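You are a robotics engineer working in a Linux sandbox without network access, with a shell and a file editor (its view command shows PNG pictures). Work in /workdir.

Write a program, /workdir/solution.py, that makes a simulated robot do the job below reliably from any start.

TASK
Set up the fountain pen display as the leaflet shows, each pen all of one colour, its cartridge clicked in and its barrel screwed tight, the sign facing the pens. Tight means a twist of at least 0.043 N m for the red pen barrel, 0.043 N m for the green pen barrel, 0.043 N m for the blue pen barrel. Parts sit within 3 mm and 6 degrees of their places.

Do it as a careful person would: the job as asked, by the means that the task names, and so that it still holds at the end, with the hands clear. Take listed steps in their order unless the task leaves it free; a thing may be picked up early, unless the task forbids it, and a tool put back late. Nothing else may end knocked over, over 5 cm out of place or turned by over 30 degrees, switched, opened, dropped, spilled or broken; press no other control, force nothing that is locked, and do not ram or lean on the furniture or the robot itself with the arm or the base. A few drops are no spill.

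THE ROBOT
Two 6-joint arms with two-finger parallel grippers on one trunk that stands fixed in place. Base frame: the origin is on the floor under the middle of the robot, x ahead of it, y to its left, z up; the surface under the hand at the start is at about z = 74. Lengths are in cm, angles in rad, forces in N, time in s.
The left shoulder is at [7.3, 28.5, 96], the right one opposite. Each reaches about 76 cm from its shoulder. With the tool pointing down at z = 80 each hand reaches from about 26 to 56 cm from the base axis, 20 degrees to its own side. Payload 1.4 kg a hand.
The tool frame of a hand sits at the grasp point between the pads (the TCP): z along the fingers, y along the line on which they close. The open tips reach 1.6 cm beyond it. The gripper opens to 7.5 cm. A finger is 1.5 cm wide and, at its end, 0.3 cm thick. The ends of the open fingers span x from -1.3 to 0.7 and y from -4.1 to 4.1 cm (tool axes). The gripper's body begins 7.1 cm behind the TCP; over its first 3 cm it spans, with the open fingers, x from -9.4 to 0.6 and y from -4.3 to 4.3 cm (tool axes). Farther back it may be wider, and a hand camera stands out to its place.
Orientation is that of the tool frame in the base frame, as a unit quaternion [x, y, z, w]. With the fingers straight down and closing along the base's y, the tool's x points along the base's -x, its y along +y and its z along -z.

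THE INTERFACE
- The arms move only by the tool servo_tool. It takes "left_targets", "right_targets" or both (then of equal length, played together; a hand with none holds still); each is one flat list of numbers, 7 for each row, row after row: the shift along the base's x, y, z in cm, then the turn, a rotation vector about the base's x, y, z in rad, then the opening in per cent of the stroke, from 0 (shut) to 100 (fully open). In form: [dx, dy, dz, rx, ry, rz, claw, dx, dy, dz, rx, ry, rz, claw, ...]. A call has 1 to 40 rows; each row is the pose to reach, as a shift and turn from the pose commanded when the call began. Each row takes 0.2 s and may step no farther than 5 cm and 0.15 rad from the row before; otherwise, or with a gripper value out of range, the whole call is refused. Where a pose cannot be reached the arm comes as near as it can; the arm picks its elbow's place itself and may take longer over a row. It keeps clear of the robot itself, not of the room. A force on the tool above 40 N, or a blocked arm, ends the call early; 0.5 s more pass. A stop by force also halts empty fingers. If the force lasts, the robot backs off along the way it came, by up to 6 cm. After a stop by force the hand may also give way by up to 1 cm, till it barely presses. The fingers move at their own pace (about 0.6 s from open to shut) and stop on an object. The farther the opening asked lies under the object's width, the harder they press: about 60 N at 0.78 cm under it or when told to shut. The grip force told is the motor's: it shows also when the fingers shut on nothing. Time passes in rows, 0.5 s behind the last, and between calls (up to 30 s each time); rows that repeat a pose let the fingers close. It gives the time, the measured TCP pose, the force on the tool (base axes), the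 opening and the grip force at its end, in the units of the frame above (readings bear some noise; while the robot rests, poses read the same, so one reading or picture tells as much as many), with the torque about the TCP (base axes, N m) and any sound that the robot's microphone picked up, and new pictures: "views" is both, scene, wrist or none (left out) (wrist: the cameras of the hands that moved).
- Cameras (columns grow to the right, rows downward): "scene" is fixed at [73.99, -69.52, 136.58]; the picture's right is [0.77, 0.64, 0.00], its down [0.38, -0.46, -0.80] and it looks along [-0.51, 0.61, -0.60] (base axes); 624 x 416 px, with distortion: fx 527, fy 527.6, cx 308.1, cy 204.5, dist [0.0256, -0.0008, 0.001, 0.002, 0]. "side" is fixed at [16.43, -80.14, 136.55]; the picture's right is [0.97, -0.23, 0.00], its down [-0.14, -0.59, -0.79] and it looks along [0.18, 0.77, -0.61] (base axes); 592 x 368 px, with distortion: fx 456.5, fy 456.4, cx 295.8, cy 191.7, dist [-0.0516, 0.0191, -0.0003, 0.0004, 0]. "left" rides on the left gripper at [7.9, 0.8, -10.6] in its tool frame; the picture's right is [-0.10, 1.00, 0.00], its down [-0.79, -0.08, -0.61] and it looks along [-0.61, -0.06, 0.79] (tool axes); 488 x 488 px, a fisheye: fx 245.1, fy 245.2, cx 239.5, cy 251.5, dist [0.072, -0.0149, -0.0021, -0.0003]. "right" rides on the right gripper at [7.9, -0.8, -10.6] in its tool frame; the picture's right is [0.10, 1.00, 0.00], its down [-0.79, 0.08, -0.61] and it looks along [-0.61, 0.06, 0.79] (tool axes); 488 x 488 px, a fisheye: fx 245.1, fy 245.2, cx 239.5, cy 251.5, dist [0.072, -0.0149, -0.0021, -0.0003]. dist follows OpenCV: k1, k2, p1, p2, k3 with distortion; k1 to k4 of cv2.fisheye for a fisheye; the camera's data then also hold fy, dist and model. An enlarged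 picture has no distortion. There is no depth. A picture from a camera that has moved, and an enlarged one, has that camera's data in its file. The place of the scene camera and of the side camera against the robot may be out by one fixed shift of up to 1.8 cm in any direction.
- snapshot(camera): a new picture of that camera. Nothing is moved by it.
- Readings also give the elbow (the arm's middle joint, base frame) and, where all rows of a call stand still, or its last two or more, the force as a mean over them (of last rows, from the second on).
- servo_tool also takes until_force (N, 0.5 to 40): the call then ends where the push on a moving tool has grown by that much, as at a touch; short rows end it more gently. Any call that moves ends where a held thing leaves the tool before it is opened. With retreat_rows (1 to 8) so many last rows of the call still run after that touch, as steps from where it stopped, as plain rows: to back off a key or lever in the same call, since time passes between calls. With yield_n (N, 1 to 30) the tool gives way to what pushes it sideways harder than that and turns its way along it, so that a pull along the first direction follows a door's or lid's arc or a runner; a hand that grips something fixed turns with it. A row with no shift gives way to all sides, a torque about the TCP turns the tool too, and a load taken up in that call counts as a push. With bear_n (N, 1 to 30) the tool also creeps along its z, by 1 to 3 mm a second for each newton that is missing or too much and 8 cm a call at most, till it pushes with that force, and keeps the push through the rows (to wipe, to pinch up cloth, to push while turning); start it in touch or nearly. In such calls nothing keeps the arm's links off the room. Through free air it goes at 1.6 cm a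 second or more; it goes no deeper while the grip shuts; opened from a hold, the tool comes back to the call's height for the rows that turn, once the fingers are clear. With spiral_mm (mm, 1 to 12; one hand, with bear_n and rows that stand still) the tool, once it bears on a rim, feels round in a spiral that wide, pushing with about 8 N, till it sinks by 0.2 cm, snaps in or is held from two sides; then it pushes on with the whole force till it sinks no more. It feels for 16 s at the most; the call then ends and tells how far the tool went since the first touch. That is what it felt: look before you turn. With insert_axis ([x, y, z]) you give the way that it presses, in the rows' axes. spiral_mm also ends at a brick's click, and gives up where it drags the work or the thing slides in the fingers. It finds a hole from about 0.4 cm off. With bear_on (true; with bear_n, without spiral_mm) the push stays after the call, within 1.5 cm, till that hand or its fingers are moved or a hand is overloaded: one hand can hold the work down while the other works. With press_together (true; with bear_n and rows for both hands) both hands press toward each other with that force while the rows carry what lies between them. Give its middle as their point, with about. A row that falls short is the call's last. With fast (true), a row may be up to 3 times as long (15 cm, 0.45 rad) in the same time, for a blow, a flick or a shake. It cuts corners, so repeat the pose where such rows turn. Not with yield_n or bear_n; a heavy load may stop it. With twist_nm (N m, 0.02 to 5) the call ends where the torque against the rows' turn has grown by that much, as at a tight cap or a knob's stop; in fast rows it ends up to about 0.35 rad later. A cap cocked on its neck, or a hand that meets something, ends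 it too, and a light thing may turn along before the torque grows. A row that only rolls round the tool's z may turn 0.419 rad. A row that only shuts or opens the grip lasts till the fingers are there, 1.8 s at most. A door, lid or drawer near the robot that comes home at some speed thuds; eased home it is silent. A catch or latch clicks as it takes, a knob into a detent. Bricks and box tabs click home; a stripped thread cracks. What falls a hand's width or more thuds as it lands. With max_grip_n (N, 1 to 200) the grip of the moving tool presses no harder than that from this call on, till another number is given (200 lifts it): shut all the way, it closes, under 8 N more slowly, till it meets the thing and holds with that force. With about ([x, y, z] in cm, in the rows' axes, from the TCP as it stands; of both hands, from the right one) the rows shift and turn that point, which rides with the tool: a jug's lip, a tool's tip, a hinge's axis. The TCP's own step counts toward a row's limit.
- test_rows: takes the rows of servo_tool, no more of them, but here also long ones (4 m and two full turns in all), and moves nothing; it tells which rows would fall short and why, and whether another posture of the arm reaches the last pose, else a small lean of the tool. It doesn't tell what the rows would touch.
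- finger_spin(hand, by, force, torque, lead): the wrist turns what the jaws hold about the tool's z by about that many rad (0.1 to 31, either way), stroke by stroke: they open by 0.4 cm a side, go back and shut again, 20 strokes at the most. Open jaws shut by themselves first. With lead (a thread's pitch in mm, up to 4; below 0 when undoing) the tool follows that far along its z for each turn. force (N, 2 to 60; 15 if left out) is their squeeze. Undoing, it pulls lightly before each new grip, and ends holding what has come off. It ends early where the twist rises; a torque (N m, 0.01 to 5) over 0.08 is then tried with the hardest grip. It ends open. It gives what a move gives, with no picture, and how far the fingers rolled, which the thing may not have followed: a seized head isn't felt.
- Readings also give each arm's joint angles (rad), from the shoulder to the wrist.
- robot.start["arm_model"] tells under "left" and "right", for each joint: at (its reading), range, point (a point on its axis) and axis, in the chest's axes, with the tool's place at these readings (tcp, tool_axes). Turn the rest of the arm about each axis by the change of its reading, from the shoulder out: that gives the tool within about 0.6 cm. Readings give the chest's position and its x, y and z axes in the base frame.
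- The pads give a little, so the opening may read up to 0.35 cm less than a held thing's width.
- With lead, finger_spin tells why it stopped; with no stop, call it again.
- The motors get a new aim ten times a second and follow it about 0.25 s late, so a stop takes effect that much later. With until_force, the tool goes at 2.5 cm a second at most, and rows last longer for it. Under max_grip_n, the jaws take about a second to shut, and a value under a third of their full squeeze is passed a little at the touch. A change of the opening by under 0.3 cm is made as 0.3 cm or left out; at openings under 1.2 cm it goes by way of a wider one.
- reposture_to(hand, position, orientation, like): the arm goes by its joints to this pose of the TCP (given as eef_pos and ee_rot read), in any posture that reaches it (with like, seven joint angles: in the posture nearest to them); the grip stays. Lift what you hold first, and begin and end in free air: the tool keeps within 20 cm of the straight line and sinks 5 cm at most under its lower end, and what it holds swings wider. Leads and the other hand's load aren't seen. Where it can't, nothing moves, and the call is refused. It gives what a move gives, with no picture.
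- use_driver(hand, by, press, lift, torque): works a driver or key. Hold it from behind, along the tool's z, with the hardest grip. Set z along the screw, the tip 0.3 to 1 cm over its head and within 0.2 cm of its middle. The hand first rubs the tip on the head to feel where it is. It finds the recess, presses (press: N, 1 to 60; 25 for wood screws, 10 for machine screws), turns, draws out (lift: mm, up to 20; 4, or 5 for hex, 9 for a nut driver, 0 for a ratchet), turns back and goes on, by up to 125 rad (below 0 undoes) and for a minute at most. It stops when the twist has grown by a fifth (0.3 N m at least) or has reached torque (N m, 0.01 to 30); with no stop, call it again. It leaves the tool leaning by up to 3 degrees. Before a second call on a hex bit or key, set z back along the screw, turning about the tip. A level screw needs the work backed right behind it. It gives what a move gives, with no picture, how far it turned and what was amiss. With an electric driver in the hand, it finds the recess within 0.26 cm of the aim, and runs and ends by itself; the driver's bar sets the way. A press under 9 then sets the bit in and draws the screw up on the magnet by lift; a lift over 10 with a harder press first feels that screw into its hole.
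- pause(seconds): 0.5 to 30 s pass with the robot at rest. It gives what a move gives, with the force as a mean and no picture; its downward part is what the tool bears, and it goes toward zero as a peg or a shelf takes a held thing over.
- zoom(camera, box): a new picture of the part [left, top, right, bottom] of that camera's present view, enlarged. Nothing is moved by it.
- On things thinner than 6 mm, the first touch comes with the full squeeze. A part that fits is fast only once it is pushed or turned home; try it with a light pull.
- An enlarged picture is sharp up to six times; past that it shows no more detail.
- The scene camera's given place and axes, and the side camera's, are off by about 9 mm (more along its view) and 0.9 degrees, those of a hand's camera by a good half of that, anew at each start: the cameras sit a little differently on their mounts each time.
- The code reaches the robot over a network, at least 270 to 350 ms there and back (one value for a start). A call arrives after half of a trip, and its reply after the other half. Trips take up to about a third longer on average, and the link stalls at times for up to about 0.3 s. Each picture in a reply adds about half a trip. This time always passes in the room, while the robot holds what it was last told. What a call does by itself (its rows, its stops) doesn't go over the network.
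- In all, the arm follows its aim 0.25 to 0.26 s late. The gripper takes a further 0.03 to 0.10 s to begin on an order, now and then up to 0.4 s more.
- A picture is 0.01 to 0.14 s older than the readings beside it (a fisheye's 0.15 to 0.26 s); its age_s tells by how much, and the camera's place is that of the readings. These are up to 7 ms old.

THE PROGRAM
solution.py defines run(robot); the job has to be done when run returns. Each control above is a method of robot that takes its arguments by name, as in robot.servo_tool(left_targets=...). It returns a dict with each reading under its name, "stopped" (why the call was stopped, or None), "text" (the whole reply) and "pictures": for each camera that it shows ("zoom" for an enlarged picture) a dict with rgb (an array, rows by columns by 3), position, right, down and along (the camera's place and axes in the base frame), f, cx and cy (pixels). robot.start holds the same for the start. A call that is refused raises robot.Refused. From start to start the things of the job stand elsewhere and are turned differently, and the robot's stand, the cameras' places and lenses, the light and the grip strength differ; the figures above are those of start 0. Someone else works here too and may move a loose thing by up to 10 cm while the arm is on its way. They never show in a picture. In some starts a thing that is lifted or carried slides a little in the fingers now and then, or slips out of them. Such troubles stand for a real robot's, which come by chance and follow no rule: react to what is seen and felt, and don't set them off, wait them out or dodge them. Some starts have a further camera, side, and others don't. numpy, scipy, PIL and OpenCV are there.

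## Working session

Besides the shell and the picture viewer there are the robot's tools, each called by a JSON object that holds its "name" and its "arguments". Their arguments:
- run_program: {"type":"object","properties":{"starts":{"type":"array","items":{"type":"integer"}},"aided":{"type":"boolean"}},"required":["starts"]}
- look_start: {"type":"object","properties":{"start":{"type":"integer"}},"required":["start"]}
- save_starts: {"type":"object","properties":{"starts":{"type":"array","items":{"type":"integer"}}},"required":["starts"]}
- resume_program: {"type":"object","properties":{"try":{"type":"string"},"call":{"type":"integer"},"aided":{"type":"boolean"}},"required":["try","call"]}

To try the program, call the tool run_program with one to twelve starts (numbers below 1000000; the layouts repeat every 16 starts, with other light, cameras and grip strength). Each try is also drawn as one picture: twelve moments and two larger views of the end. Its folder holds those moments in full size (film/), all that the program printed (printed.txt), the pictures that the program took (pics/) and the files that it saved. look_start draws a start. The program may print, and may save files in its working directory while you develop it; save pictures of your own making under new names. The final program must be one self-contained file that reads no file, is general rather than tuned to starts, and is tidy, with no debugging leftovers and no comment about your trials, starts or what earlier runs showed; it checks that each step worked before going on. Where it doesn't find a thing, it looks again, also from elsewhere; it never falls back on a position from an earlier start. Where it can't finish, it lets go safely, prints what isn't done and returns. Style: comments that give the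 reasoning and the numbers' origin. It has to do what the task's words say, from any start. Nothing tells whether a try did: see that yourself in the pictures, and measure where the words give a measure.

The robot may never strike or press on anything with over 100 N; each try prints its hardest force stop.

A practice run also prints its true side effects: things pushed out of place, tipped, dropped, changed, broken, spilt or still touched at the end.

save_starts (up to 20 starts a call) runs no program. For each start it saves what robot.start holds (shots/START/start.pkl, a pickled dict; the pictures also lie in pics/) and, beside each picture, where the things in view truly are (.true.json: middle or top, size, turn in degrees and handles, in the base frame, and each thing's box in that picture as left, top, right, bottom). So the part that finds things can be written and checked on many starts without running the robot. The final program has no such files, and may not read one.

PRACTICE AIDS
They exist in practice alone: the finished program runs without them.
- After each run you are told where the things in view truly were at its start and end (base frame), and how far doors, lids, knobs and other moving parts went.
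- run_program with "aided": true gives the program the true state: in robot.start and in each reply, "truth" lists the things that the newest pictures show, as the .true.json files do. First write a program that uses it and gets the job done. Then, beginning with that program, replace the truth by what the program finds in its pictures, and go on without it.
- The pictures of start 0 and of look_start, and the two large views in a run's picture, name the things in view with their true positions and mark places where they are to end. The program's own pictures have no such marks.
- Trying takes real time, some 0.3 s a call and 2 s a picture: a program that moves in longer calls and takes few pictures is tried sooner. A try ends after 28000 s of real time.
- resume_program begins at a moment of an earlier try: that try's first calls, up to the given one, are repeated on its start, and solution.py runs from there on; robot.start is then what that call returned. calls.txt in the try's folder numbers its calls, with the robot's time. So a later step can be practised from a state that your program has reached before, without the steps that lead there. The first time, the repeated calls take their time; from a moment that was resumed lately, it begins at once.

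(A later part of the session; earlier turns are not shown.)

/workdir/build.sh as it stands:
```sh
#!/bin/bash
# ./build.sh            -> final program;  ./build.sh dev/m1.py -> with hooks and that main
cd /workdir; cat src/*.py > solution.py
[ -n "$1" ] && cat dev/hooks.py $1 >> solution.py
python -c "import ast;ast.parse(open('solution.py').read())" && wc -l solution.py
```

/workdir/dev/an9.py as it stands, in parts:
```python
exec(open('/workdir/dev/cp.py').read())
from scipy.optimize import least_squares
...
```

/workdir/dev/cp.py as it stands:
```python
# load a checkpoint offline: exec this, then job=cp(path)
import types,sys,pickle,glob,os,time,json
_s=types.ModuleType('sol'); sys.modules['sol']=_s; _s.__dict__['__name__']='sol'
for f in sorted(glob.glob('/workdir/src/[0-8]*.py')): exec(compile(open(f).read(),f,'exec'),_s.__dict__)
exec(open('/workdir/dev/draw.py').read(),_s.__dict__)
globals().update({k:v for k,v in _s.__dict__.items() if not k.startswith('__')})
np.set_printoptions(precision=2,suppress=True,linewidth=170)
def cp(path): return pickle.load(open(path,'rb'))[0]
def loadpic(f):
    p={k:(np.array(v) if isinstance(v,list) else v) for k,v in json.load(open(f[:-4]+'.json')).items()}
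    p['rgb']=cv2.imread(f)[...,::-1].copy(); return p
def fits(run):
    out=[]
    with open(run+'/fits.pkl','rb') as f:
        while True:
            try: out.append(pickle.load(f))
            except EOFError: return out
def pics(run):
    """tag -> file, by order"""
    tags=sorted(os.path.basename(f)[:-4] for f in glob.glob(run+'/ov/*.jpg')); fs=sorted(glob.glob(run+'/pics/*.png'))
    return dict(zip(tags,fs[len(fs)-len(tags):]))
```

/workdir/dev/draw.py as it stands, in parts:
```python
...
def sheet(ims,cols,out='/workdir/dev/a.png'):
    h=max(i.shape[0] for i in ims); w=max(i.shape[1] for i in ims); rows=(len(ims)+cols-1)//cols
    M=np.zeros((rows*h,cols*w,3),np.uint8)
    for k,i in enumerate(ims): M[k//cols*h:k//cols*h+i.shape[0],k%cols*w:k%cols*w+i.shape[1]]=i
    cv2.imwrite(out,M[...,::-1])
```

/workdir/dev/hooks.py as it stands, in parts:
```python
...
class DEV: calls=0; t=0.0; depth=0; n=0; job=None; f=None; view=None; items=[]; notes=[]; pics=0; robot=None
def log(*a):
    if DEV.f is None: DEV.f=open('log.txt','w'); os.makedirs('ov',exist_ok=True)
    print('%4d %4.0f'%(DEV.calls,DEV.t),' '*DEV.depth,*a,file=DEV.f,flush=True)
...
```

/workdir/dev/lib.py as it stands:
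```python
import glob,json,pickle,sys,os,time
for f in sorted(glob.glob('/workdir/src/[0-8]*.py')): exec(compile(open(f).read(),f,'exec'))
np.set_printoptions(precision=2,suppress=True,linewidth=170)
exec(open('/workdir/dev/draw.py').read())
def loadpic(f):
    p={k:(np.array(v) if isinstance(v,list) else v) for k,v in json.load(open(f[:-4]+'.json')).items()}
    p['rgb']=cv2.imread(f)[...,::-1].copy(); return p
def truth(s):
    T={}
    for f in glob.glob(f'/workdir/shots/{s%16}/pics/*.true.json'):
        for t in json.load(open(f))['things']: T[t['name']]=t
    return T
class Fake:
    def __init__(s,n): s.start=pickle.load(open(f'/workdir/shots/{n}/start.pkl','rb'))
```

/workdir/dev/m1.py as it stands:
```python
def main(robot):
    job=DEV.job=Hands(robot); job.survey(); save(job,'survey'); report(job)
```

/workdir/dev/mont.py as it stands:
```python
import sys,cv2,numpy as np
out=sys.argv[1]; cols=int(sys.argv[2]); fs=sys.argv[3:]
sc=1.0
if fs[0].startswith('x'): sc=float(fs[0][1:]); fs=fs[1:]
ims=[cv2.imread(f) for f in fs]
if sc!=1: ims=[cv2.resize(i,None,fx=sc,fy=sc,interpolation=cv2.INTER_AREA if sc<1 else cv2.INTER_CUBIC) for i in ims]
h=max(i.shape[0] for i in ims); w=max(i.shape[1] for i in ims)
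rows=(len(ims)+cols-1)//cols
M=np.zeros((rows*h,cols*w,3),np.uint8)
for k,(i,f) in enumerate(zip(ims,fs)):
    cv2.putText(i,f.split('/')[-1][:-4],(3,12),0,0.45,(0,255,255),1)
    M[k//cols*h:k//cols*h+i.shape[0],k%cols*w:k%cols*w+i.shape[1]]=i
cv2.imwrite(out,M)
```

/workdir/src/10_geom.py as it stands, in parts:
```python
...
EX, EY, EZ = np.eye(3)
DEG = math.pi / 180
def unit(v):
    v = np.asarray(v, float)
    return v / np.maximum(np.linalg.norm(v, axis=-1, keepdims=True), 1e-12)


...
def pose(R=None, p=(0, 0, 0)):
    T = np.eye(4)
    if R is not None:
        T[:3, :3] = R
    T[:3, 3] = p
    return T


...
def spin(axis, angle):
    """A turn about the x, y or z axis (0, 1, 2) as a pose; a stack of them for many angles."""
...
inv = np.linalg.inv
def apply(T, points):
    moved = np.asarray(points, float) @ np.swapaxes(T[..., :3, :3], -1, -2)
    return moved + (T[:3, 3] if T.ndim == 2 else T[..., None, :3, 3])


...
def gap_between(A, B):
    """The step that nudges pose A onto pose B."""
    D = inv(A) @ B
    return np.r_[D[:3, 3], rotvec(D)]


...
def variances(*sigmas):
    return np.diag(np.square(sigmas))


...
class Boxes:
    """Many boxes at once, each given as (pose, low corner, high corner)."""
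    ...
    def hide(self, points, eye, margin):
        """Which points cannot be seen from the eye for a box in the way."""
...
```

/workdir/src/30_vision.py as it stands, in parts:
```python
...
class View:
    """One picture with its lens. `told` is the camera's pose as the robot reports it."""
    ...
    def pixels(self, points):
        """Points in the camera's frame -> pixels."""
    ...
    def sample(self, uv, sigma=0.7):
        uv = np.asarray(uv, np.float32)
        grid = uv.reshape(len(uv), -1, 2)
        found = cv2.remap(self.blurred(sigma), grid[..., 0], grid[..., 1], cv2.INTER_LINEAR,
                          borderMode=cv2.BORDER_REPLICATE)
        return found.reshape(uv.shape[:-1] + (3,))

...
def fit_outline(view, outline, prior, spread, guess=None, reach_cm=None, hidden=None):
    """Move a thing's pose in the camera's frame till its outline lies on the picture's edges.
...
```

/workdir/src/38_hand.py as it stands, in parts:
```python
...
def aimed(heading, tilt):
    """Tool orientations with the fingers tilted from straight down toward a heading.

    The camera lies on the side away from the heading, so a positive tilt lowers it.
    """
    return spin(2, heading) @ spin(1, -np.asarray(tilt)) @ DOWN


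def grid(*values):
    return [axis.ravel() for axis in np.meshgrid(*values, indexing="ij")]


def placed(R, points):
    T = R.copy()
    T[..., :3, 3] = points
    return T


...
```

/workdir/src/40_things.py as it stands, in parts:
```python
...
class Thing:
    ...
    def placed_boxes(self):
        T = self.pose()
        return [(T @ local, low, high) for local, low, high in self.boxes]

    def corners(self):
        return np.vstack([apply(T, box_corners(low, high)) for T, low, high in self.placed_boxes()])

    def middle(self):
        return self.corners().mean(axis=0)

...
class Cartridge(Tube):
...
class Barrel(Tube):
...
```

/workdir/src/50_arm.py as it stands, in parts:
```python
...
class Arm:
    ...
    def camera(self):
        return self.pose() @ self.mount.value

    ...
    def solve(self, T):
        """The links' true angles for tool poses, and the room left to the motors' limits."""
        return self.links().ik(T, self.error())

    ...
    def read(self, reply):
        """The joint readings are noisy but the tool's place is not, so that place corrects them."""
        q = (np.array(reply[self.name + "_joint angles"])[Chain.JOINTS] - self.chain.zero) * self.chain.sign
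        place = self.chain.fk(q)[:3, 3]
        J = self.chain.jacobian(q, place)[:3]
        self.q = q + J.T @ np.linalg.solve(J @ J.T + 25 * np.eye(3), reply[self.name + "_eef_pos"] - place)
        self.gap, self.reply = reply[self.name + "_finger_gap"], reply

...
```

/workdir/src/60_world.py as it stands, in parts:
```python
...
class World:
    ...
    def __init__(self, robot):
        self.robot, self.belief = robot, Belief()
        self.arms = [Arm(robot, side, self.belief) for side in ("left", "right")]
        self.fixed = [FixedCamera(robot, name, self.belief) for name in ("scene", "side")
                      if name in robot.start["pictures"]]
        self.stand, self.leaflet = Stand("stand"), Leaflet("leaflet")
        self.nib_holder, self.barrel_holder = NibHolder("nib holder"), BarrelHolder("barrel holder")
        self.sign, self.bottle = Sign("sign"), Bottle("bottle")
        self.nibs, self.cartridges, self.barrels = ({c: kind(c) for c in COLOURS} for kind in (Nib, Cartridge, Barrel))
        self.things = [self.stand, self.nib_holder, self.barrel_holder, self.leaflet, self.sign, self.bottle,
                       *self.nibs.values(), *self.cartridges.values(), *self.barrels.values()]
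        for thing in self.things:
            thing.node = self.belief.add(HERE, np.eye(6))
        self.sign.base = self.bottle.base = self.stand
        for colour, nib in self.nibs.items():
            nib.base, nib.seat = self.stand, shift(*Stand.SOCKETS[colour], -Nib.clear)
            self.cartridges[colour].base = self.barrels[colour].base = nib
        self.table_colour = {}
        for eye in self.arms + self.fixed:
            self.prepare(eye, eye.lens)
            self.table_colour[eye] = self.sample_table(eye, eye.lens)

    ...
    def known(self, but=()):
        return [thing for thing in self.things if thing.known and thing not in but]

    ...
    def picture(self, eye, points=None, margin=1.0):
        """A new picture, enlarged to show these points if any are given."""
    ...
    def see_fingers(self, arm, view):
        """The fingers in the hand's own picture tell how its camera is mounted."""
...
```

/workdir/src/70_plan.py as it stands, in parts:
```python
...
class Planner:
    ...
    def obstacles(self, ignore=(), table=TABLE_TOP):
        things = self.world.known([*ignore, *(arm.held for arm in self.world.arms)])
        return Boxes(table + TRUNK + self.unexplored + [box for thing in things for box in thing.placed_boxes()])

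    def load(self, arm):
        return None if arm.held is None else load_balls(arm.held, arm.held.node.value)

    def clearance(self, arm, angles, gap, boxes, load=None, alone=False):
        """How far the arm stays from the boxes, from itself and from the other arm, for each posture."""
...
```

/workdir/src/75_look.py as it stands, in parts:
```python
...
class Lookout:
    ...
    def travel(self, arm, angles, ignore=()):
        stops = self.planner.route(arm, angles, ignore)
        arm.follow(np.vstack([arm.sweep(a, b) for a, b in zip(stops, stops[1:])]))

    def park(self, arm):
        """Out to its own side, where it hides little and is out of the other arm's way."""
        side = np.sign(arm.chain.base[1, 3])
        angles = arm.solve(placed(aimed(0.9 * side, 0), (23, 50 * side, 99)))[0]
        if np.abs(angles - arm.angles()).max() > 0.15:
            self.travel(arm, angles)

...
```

View /workdir/dev/a.png

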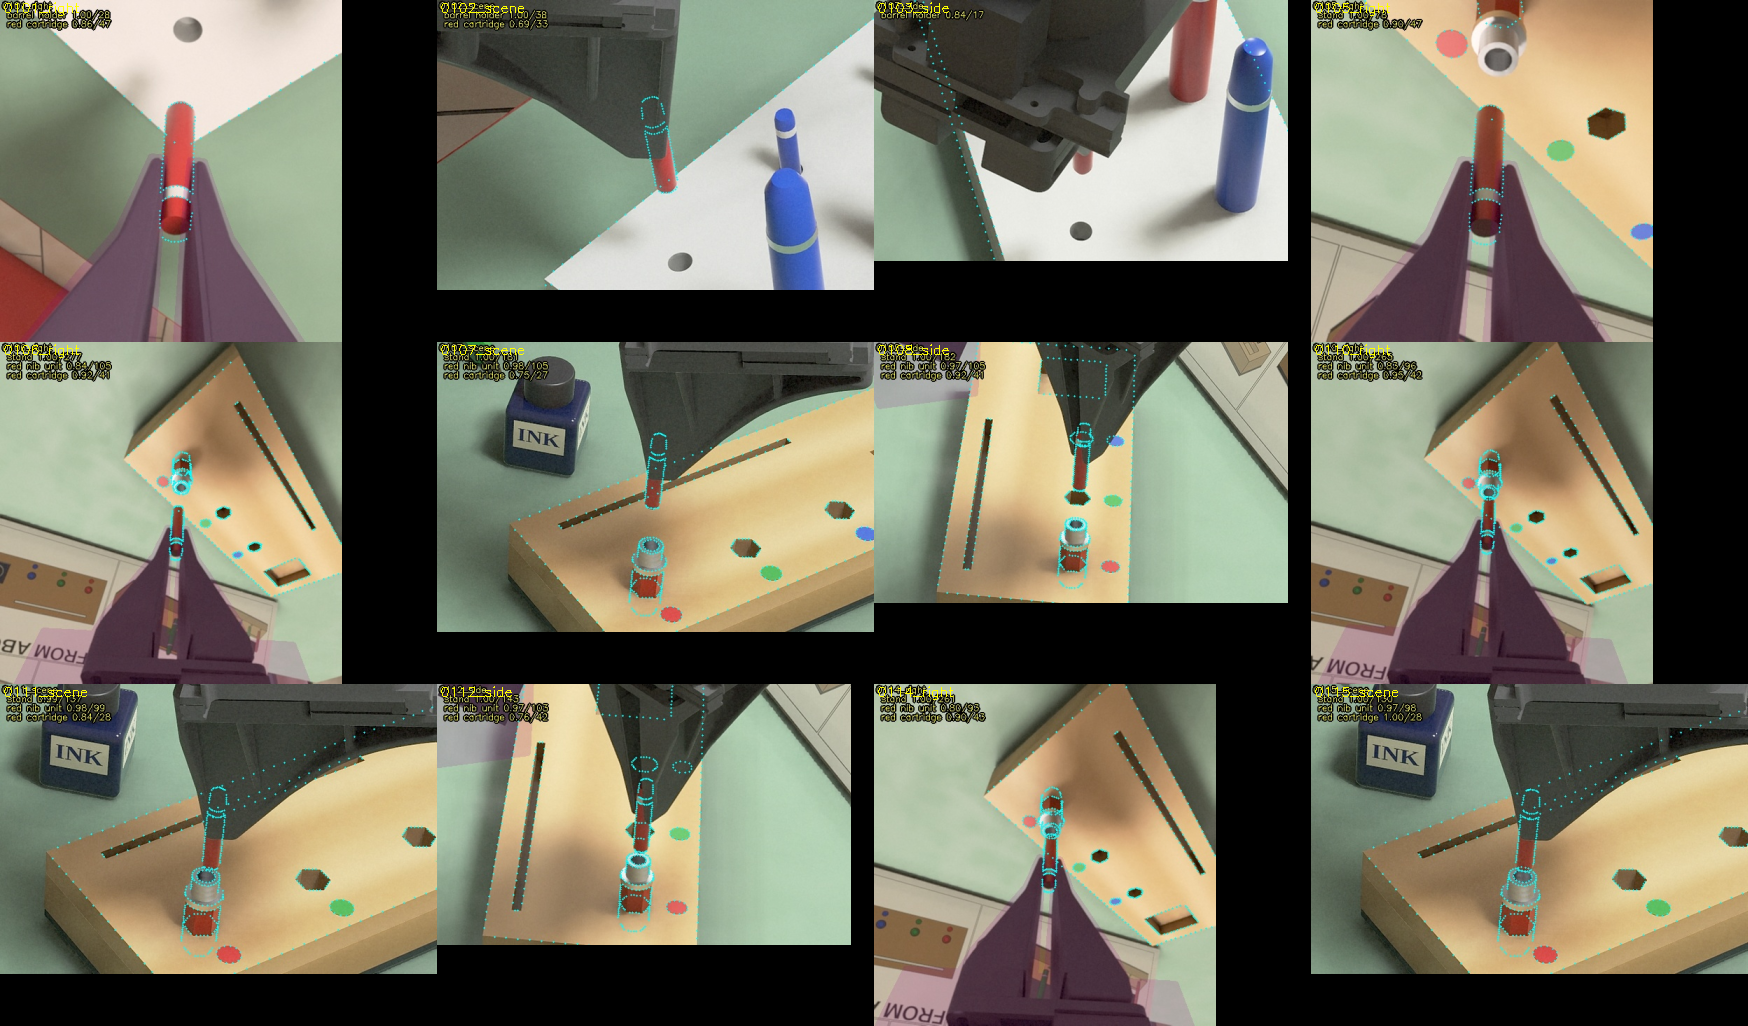

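```bash
cd /workdir && python - <<'EOF'
exec(open('/workdir/dev/lib.py').read())
tr=truth(0)
for n in ('red ink cartridge','red pen barrel','square ink bottle','header sign','red nib unit','wooden pen stand'): print(n,{k:v for k,v in tr[n].items() if k not in('box','name')})
EOF
cat > /tmp/a.py <<'EOF'
exec(open('/workdir/dev/cp.py').read())
run='runs/017_start0'; P=pics(run); ims=[]
def side(v,T,z0,z1,half,sc):
    eye=inv(T)[:3,3]; r=unit(np.cross(EZ,eye)); z=np.arange(z1,z0,-1/sc); x=np.arange(-half,half,1/sc)
    pts=x[None,:,None]*r+z[:,None,None]*EZ
    im=np.clip(255*(v.sample(v.pixels(apply(T,pts)),0.3)/255)**0.8,0,255).astype(np.uint8).copy()
    for zz in np.arange(math.ceil(z0*2)/2,z1,0.5):
        y=int((z1-zz)*sc); im[y:y+1,:10]=(255,255,0); cv2.putText(im,'%.1f'%zz,(10,y+4),0,0.35,(255,255,0),1)
    cv2.putText(im,'%.0f'%math.degrees(math.atan2(eye[2]-(z0+z1)/2,math.hypot(*eye[:2]))),(40,12),0,0.4,(0,255,255),1)
    return im
job=cp(run+'/cp_nib1.pkl'); w=job.world
for tag,name,T,ag,cam,par in fits(run):
    if name=='red cartridge' and int(tag[:4]) in (95,97,101,102,105,115,116):
        v=View(loadpic(P[tag])); ims.append(side(v,T,-0.8,4.6,0.8,110))
    if name=='barrel holder' and int(tag[:4]) in (102,):
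        v=View(loadpic(P[tag])); ims.append(side(v,T@w.cartridges['blue'].node.value,-0.8,4.6,0.8,110))
sheet(ims,8)
EOF
python /tmp/a.py
```

```text
red ink cartridge {'centre': [29.9, -40.4, 76.9], 'size': [0.7, 0.7, 3.8], 'yaw': -88.0, 'tilt': 0, 'foot_top_z': [75.0, 78.8]}
red pen barrel {'centre': [35.7, -35.0, 80.2], 'size': [1.6, 1.6, 8.4], 'yaw': -88.0, 'tilt': 0, 'foot_top_z': [76.0, 84.4]}
square ink bottle {'centre': [30.3, -7.1, 76.8], 'size': [4.0, 4.0, 5.6], 'yaw': -156.0, 'tilt': 0, 'foot_top_z': [74.0, 79.6]}
header sign {'centre': [43.5, 25.0, 80.6], 'size': [14.0, 0.4, 7.5], 'yaw': -101.0, 'tilt': 3, 'foot_top_z': [76.8, 84.3]}
red nib unit {'centre': [27.9, 26.2, 74.7], 'size': [1.6, 1.6, 5.8], 'yaw': 131.0, 'tilt': 89, 'foot_top_z': [73.9, 75.6]}
wooden pen stand {'centre': [44.3, -6.9, 76.0], 'size': [25.0, 10.0, 4.0], 'yaw': 69.0, 'tilt': 0, 'foot_top_z': [74.0, 78.0]}
```

View /workdir/dev/a.png

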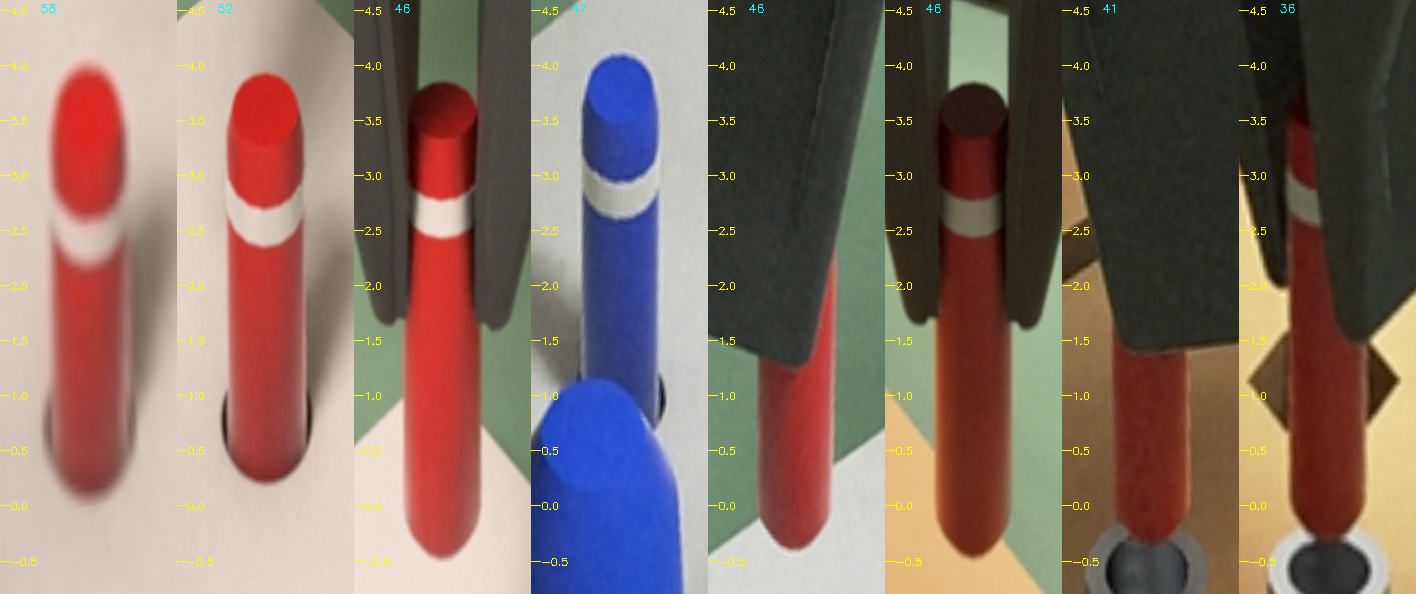

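```bash
cd /workdir && cat > dev/m3.py <<'EOF'
def main(robot):
    job=DEV.job=load('/workdir/runs/017_start0/cp_fetched.pkl',robot); w=job.world; L,R=w.arms; c=w.cartridges['red']; out=[]
    def shot(arm,th,T=None):
        v=w.picture(arm,th.corners(),0.6); w.see_fingers(arm,v); v._blurred={}
        out.append((th.name,inv(arm.camera())@th.pose(),v))
    def low(arm,th,dist,n,el=(5,30)):
        p=th.middle(); h,t,sl=grid(np.arange(-180,180,10)*DEG,np.arange(30,101,10)*DEG,(-0.4,-0.2,0,0.2))
        Rm=aimed(h,t); Rm=np.vstack([Rm,Rm@spin(2,1.57),Rm@spin(2,-1.57)]); sl=np.tile(sl,3); ray=unit(np.c_[sl,0*sl,0*sl+1])
        Ts=placed(Rm,p-np.einsum('nij,nj->ni',Rm[:,:3,:3],arm.mount.value[:3,3]+dist*ray)); q,room=arm.solve(Ts)
        si=np.einsum('nij,nj->ni',Rm[:,:3,:3],ray); e=-np.arcsin(si@th.pose()[:3,2])/DEG
        ok=np.flatnonzero((room>0.05)&(e>el[0])&(e<el[1])); ok=ok[job.planner.clearance(arm,q[ok],arm.gap,job.planner.obstacles(),job.planner.load(arm))>1.8]
        ok=[k for k in ok[np.argsort(np.abs(e[ok]))] if not Boxes([b for o in w.known([th]) for b in o.placed_boxes()]).hide(p[None],p-dist*si[k],0.3)[0]]; done=[]
        for k in ok:
            if all(si[k]@d<0.85 for d in done) and len(done)<n:
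                job.travel(arm,q[k]); done.append(si[k]); shot(arm,th); log('el',e[k])
    job.travel(R,R.solve(placed(aimed(1.0,40*DEG),(38,-2,96)))[0])
    low(L,c,17,2,(-12,12)); low(L,c,17,1,(-60,-30))
    job.park(L)
    low(R,w.barrels['green'],19,2,(5,40)); job.park(R)
    low(L,w.bottle,18,3,(5,45)); low(L,w.sign,24,1,(5,45))
    pickle.dump(out,open('shots.pkl','wb'))
EOF
./build.sh dev/m3.py
```

```text
2208 solution.py
```

{"name": "resume_program", "arguments": {"try": "017_start0", "call": 101}}

```text
start 0: the program ran to its end; ended at 312 s after 26 calls; force stops 0; side effects: wj ink red is still touched; picture: runs/018_start0/film.png
truly, at the start (base frame, cm): wooden pen stand middle [44.3, -6.9, 76.0], turned 69.0 degrees; red nib unit middle [27.9, 26.2, 74.7], turned 131.0 degrees; green nib unit middle [21.9, -2.6, 74.7], turned -111.0 degrees; blue nib unit middle [50.8, 26.6, 74.7], turned -18.0 degrees; header sign middle [43.5, 25.0, 80.6], turned -101.0 degrees; square ink bottle middle [30.3, -7.1, 76.8], turned -156.0 degrees; red ink cartridge middle [29.9, -40.4, 76.9], turned -88.0 degrees; red pen barrel middle [35.7, -35.0, 80.2], turned -88.0 degrees; green ink cartridge middle [29.6, -30.0, 76.9], turned -88.0 degrees; green pen barrel middle [35.6, -29.8, 80.2], turned -88.0 degrees; blue ink cartridge middle [29.7, -35.2, 76.9], turned -88.0 degrees; blue pen barrel middle [35.9, -40.2, 80.2], turned -88.0 degrees; barrel holder middle [32.7, -35.1, 75.8], turned -88.0 degrees; nib holder middle [39.9, 25.7, 75.9], turned -101.0 degrees; fountain pen leaflet middle [68.9, -10.6, 87.3], turned -87.0 degrees
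truly, at the end (base frame, cm): wooden pen stand middle [44.3, -6.9, 76.0], turned 69.0 degrees; red nib unit middle [42.8, -16.2, 77.8], turned -51.0 degrees; green nib unit middle [21.9, -2.6, 74.7], turned -111.0 degrees; blue nib unit middle [50.8, 26.6, 74.7], turned -18.0 degrees; header sign middle [43.5, 25.0, 80.6], turned -101.0 degrees; square ink bottle middle [30.3, -7.1, 76.8], turned -156.0 degrees; red ink cartridge middle [22.7, -50.2, 97.2], turned -8.0 degrees; red pen barrel middle [35.7, -35.0, 80.2], turned -88.0 degrees; green ink cartridge middle [29.6, -30.0, 76.9], turned -88.0 degrees; green pen barrel middle [35.6, -29.8, 80.2], turned -88.0 degrees; blue ink cartridge middle [29.7, -35.2, 76.9], turned -88.0 degrees; blue pen barrel middle [35.9, -40.2, 80.2], turned -88.0 degrees; nib holder middle [39.9, 25.7, 75.9], turned -101.0 degrees; barrel holder middle [32.7, -35.1, 75.8], turned -88.0 degrees
calls 127 pics 9 t 312 cpu 2
```

```bash
cd /workdir && grep ' el ' runs/018_start0/log.txt | tr '\n' ';'; python dev/mont.py dev/a.png 5 x0.8 runs/018_start0/pics/*zoom.png; ls runs/018_start0/pics/*.png
```

```text
 106  228  el 0.2174068267292418; 108  234  el 0.3503423040438066; 111  246  el -30.786615752157488; 114  260  el 8.639356530188989; 117  271  el 8.701528566443065; 121  289  el 8.687299485287259; 123  295  el 8.690503098111199; 125  304  el 28.685682092641347; 127  312  el 5.5798397031392275;runs/018_start0/pics/126_zoom.png
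runs/018_start0/pics/133_zoom.png
runs/018_start0/pics/135_zoom.png
runs/018_start0/pics/139_zoom.png
runs/018_start0/pics/143_zoom.png
runs/018_start0/pics/146_zoom.png
runs/018_start0/pics/151_zoom.png
runs/018_start0/pics/154_zoom.png
runs/018_start0/pics/156_zoom.png
runs/018_start0/pics/159_zoom.png
```

View /workdir/dev/a.png

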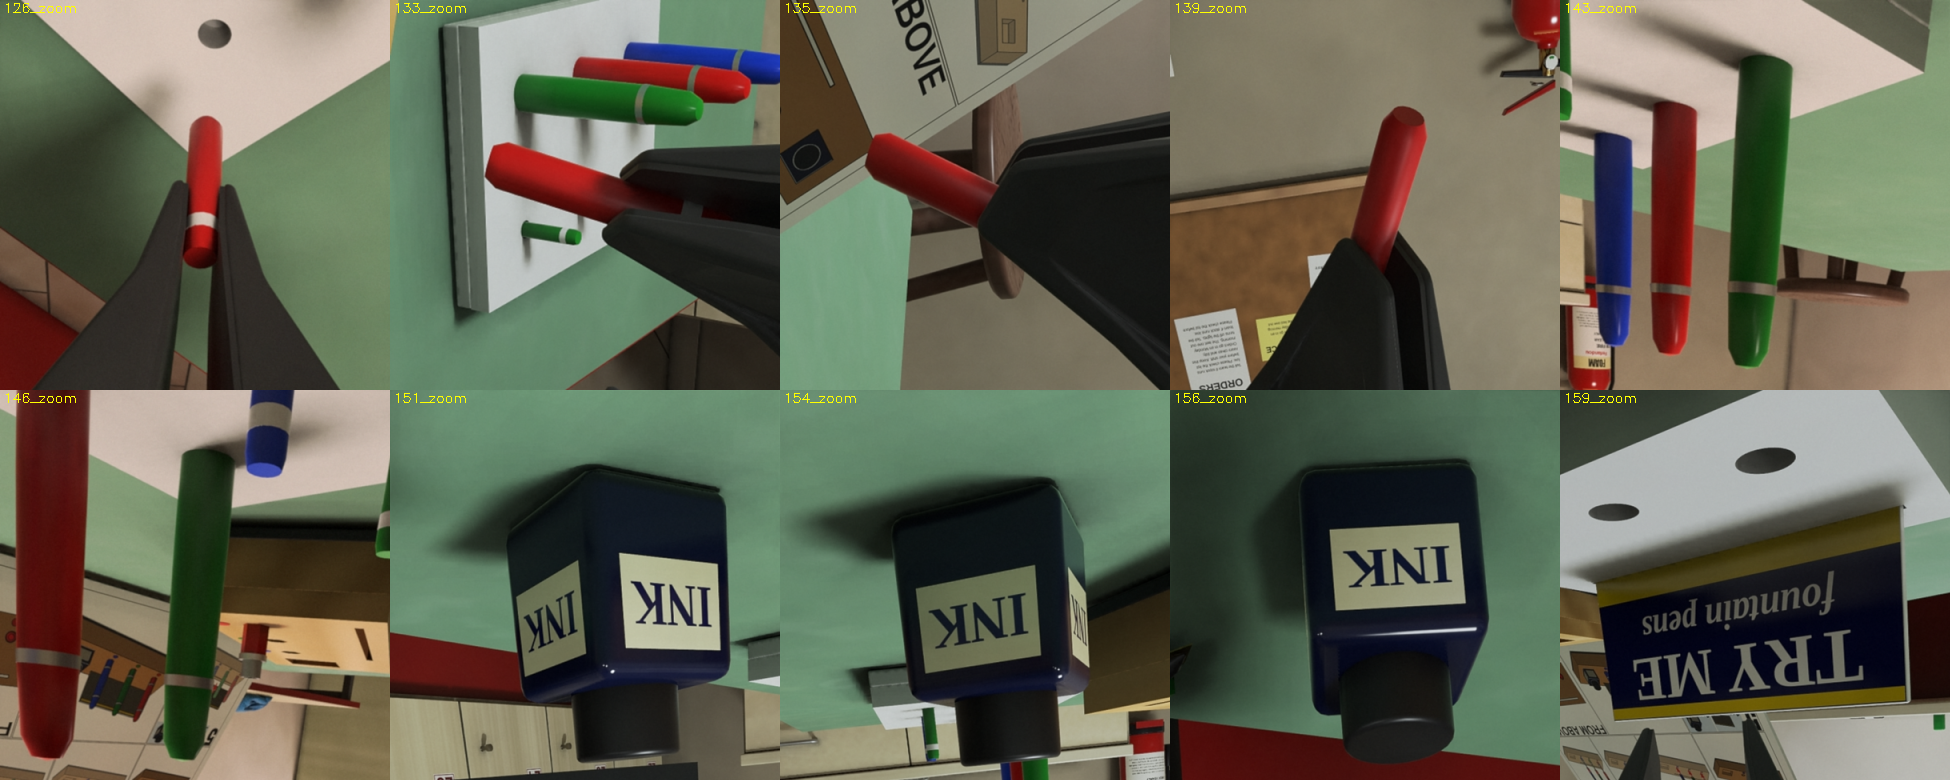

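```bash
cd /workdir && cat > /tmp/a.py <<'EOF'
exec(open('/workdir/dev/cp.py').read())
S=pickle.load(open('runs/018_start0/shots.pkl','rb'))
def side(v,T,z0,z1,half,sc,prof=None):
    eye=inv(T)[:3,3]; r=unit(np.cross(EZ,eye)); z=np.arange(z1,z0,-1/sc); x=np.arange(-half,half,1/sc)
    pts=x[None,:,None]*r+z[:,None,None]*EZ
    raw=v.sample(v.pixels(apply(T,pts)),0.3)
    im=np.clip(255*(raw/255)**0.6,0,255).astype(np.uint8).copy()
    for zz in np.arange(math.ceil(z0*2)/2,z1,0.5):
        y=int((z1-zz)*sc); im[y:y+1,:10]=(255,255,0); cv2.putText(im,'%.1f'%zz,(10,y+4),0,0.35,(255,255,0),1)
    cv2.putText(im,'%.0f'%math.degrees(math.atan2(eye[2]-(z0+z1)/2,math.hypot(*eye[:2]))),(40,12),0,0.4,(0,255,255),1)
    if prof:
        k,thr=prof; m=(raw[...,k]+5)/(np.delete(raw,k,2).max(axis=2)+5)>thr
        print(' '.join('%.2f:%.3f'%(z[i],m[i].sum()/sc/2) for i in range(0,len(z),int(sc*0.1)) if z[i]<0.5 or z[i]>5.5))
    return im
ims=[]
for k,(n,T,v) in enumerate(S[:5]):
    th=Cartridge('red') if k<3 else Barrel('green')
    f=fit_outline(v,th.outline,T,variances(.3,.3,.3,.02,.02,.02),None,0.8); print(n,f.agree,gap_between(T,f.T))
    ims.append(side(v,f.T,-0.6,4.2,0.7,150,(0,1.7)) if k<3 else side(v,f.T,-0.5,8.9,1.1,80,(1,1.7)))
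sheet(ims,8)
EOF
python /tmp/a.py
```

```text
red cartridge 0.5072639225181599 [-0.04  0.14  0.24 -0.    0.   -0.  ]
0.50:0.347 0.40:0.347 0.30:0.343 0.20:0.340 0.10:0.293 -0.00:0.237 -0.10:0.000 -0.20:0.000 -0.30:0.000 -0.40:0.000 -0.50:0.000
red cartridge 0.4104116222760292 [-0.09  0.03 -0.03  0.01  0.    0.  ]
0.50:0.340 0.40:0.340 0.30:0.343 0.20:0.343 0.10:0.300 -0.00:0.243 -0.10:0.000 -0.20:0.000 -0.30:0.000 -0.40:0.000 -0.50:0.000
red cartridge 0.39951573849878935 [-0.05 -0.13 -0.05 -0.01 -0.   -0.  ]
0.50:0.313 0.40:0.257 0.30:0.173 0.20:0.000 0.10:0.000 -0.00:0.000 -0.10:0.000 -0.20:0.000 -0.30:0.000 -0.40:0.000 -0.50:0.000
green barrel 0.8073286052009456 [ 0.27  0.03  0.02 -0.   -0.01  0.  ]
8.90:0.000 8.80:0.000 8.70:0.000 8.60:0.000 8.50:0.000 8.40:0.000 8.30:0.169 8.20:0.362 8.10:0.406 8.00:0.425 7.90:0.394 7.80:0.419 7.70:0.450 7.60:0.456 7.50:0.494 7.40:0.469 7.30:0.525 7.20:0.500 7.10:0.569 7.00:0.569 6.90:0.575 6.80:0.581 6.70:0.606 6.60:0.637 6.50:0.644 6.40:0.656 6.30:0.656 6.20:0.669 6.10:0.588 6.00:0.000 5.90:0.000 5.80:0.000 5.70:0.500 5.60:0.688 5.50:0.681 0.40:0.287 0.30:0.250 0.20:0.263 0.10:0.244 0.00:0.106 -0.10:0.163 -0.20:0.131 -0.30:0.000 -0.40:0.000
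green barrel 0.7718676122931443 [-0.14  0.31  0.16 -0.   -0.   -0.  ]
8.90:0.000 8.80:0.000 8.70:0.000 8.60:0.000 8.50:0.000 8.40:0.000 8.30:0.194 8.20:0.369 8.10:0.394 8.00:0.425 7.90:0.500 7.80:0.512 7.70:0.525 7.60:0.537 7.50:0.531 7.40:0.550 7.30:0.531 7.20:0.575 7.10:0.575 7.00:0.594 6.90:0.606 6.80:0.613 6.70:0.613 6.60:0.637 6.50:0.656 6.40:0.662 6.30:0.644 6.20:0.650 6.10:0.000 6.00:0.000 5.90:0.000 5.80:0.000 5.70:0.681 5.60:0.700 5.50:0.706 0.40:0.000 0.30:0.031 0.20:0.025 0.10:0.081 0.00:0.087 -0.10:0.050 -0.20:0.000 -0.30:0.000 -0.40:0.000
```

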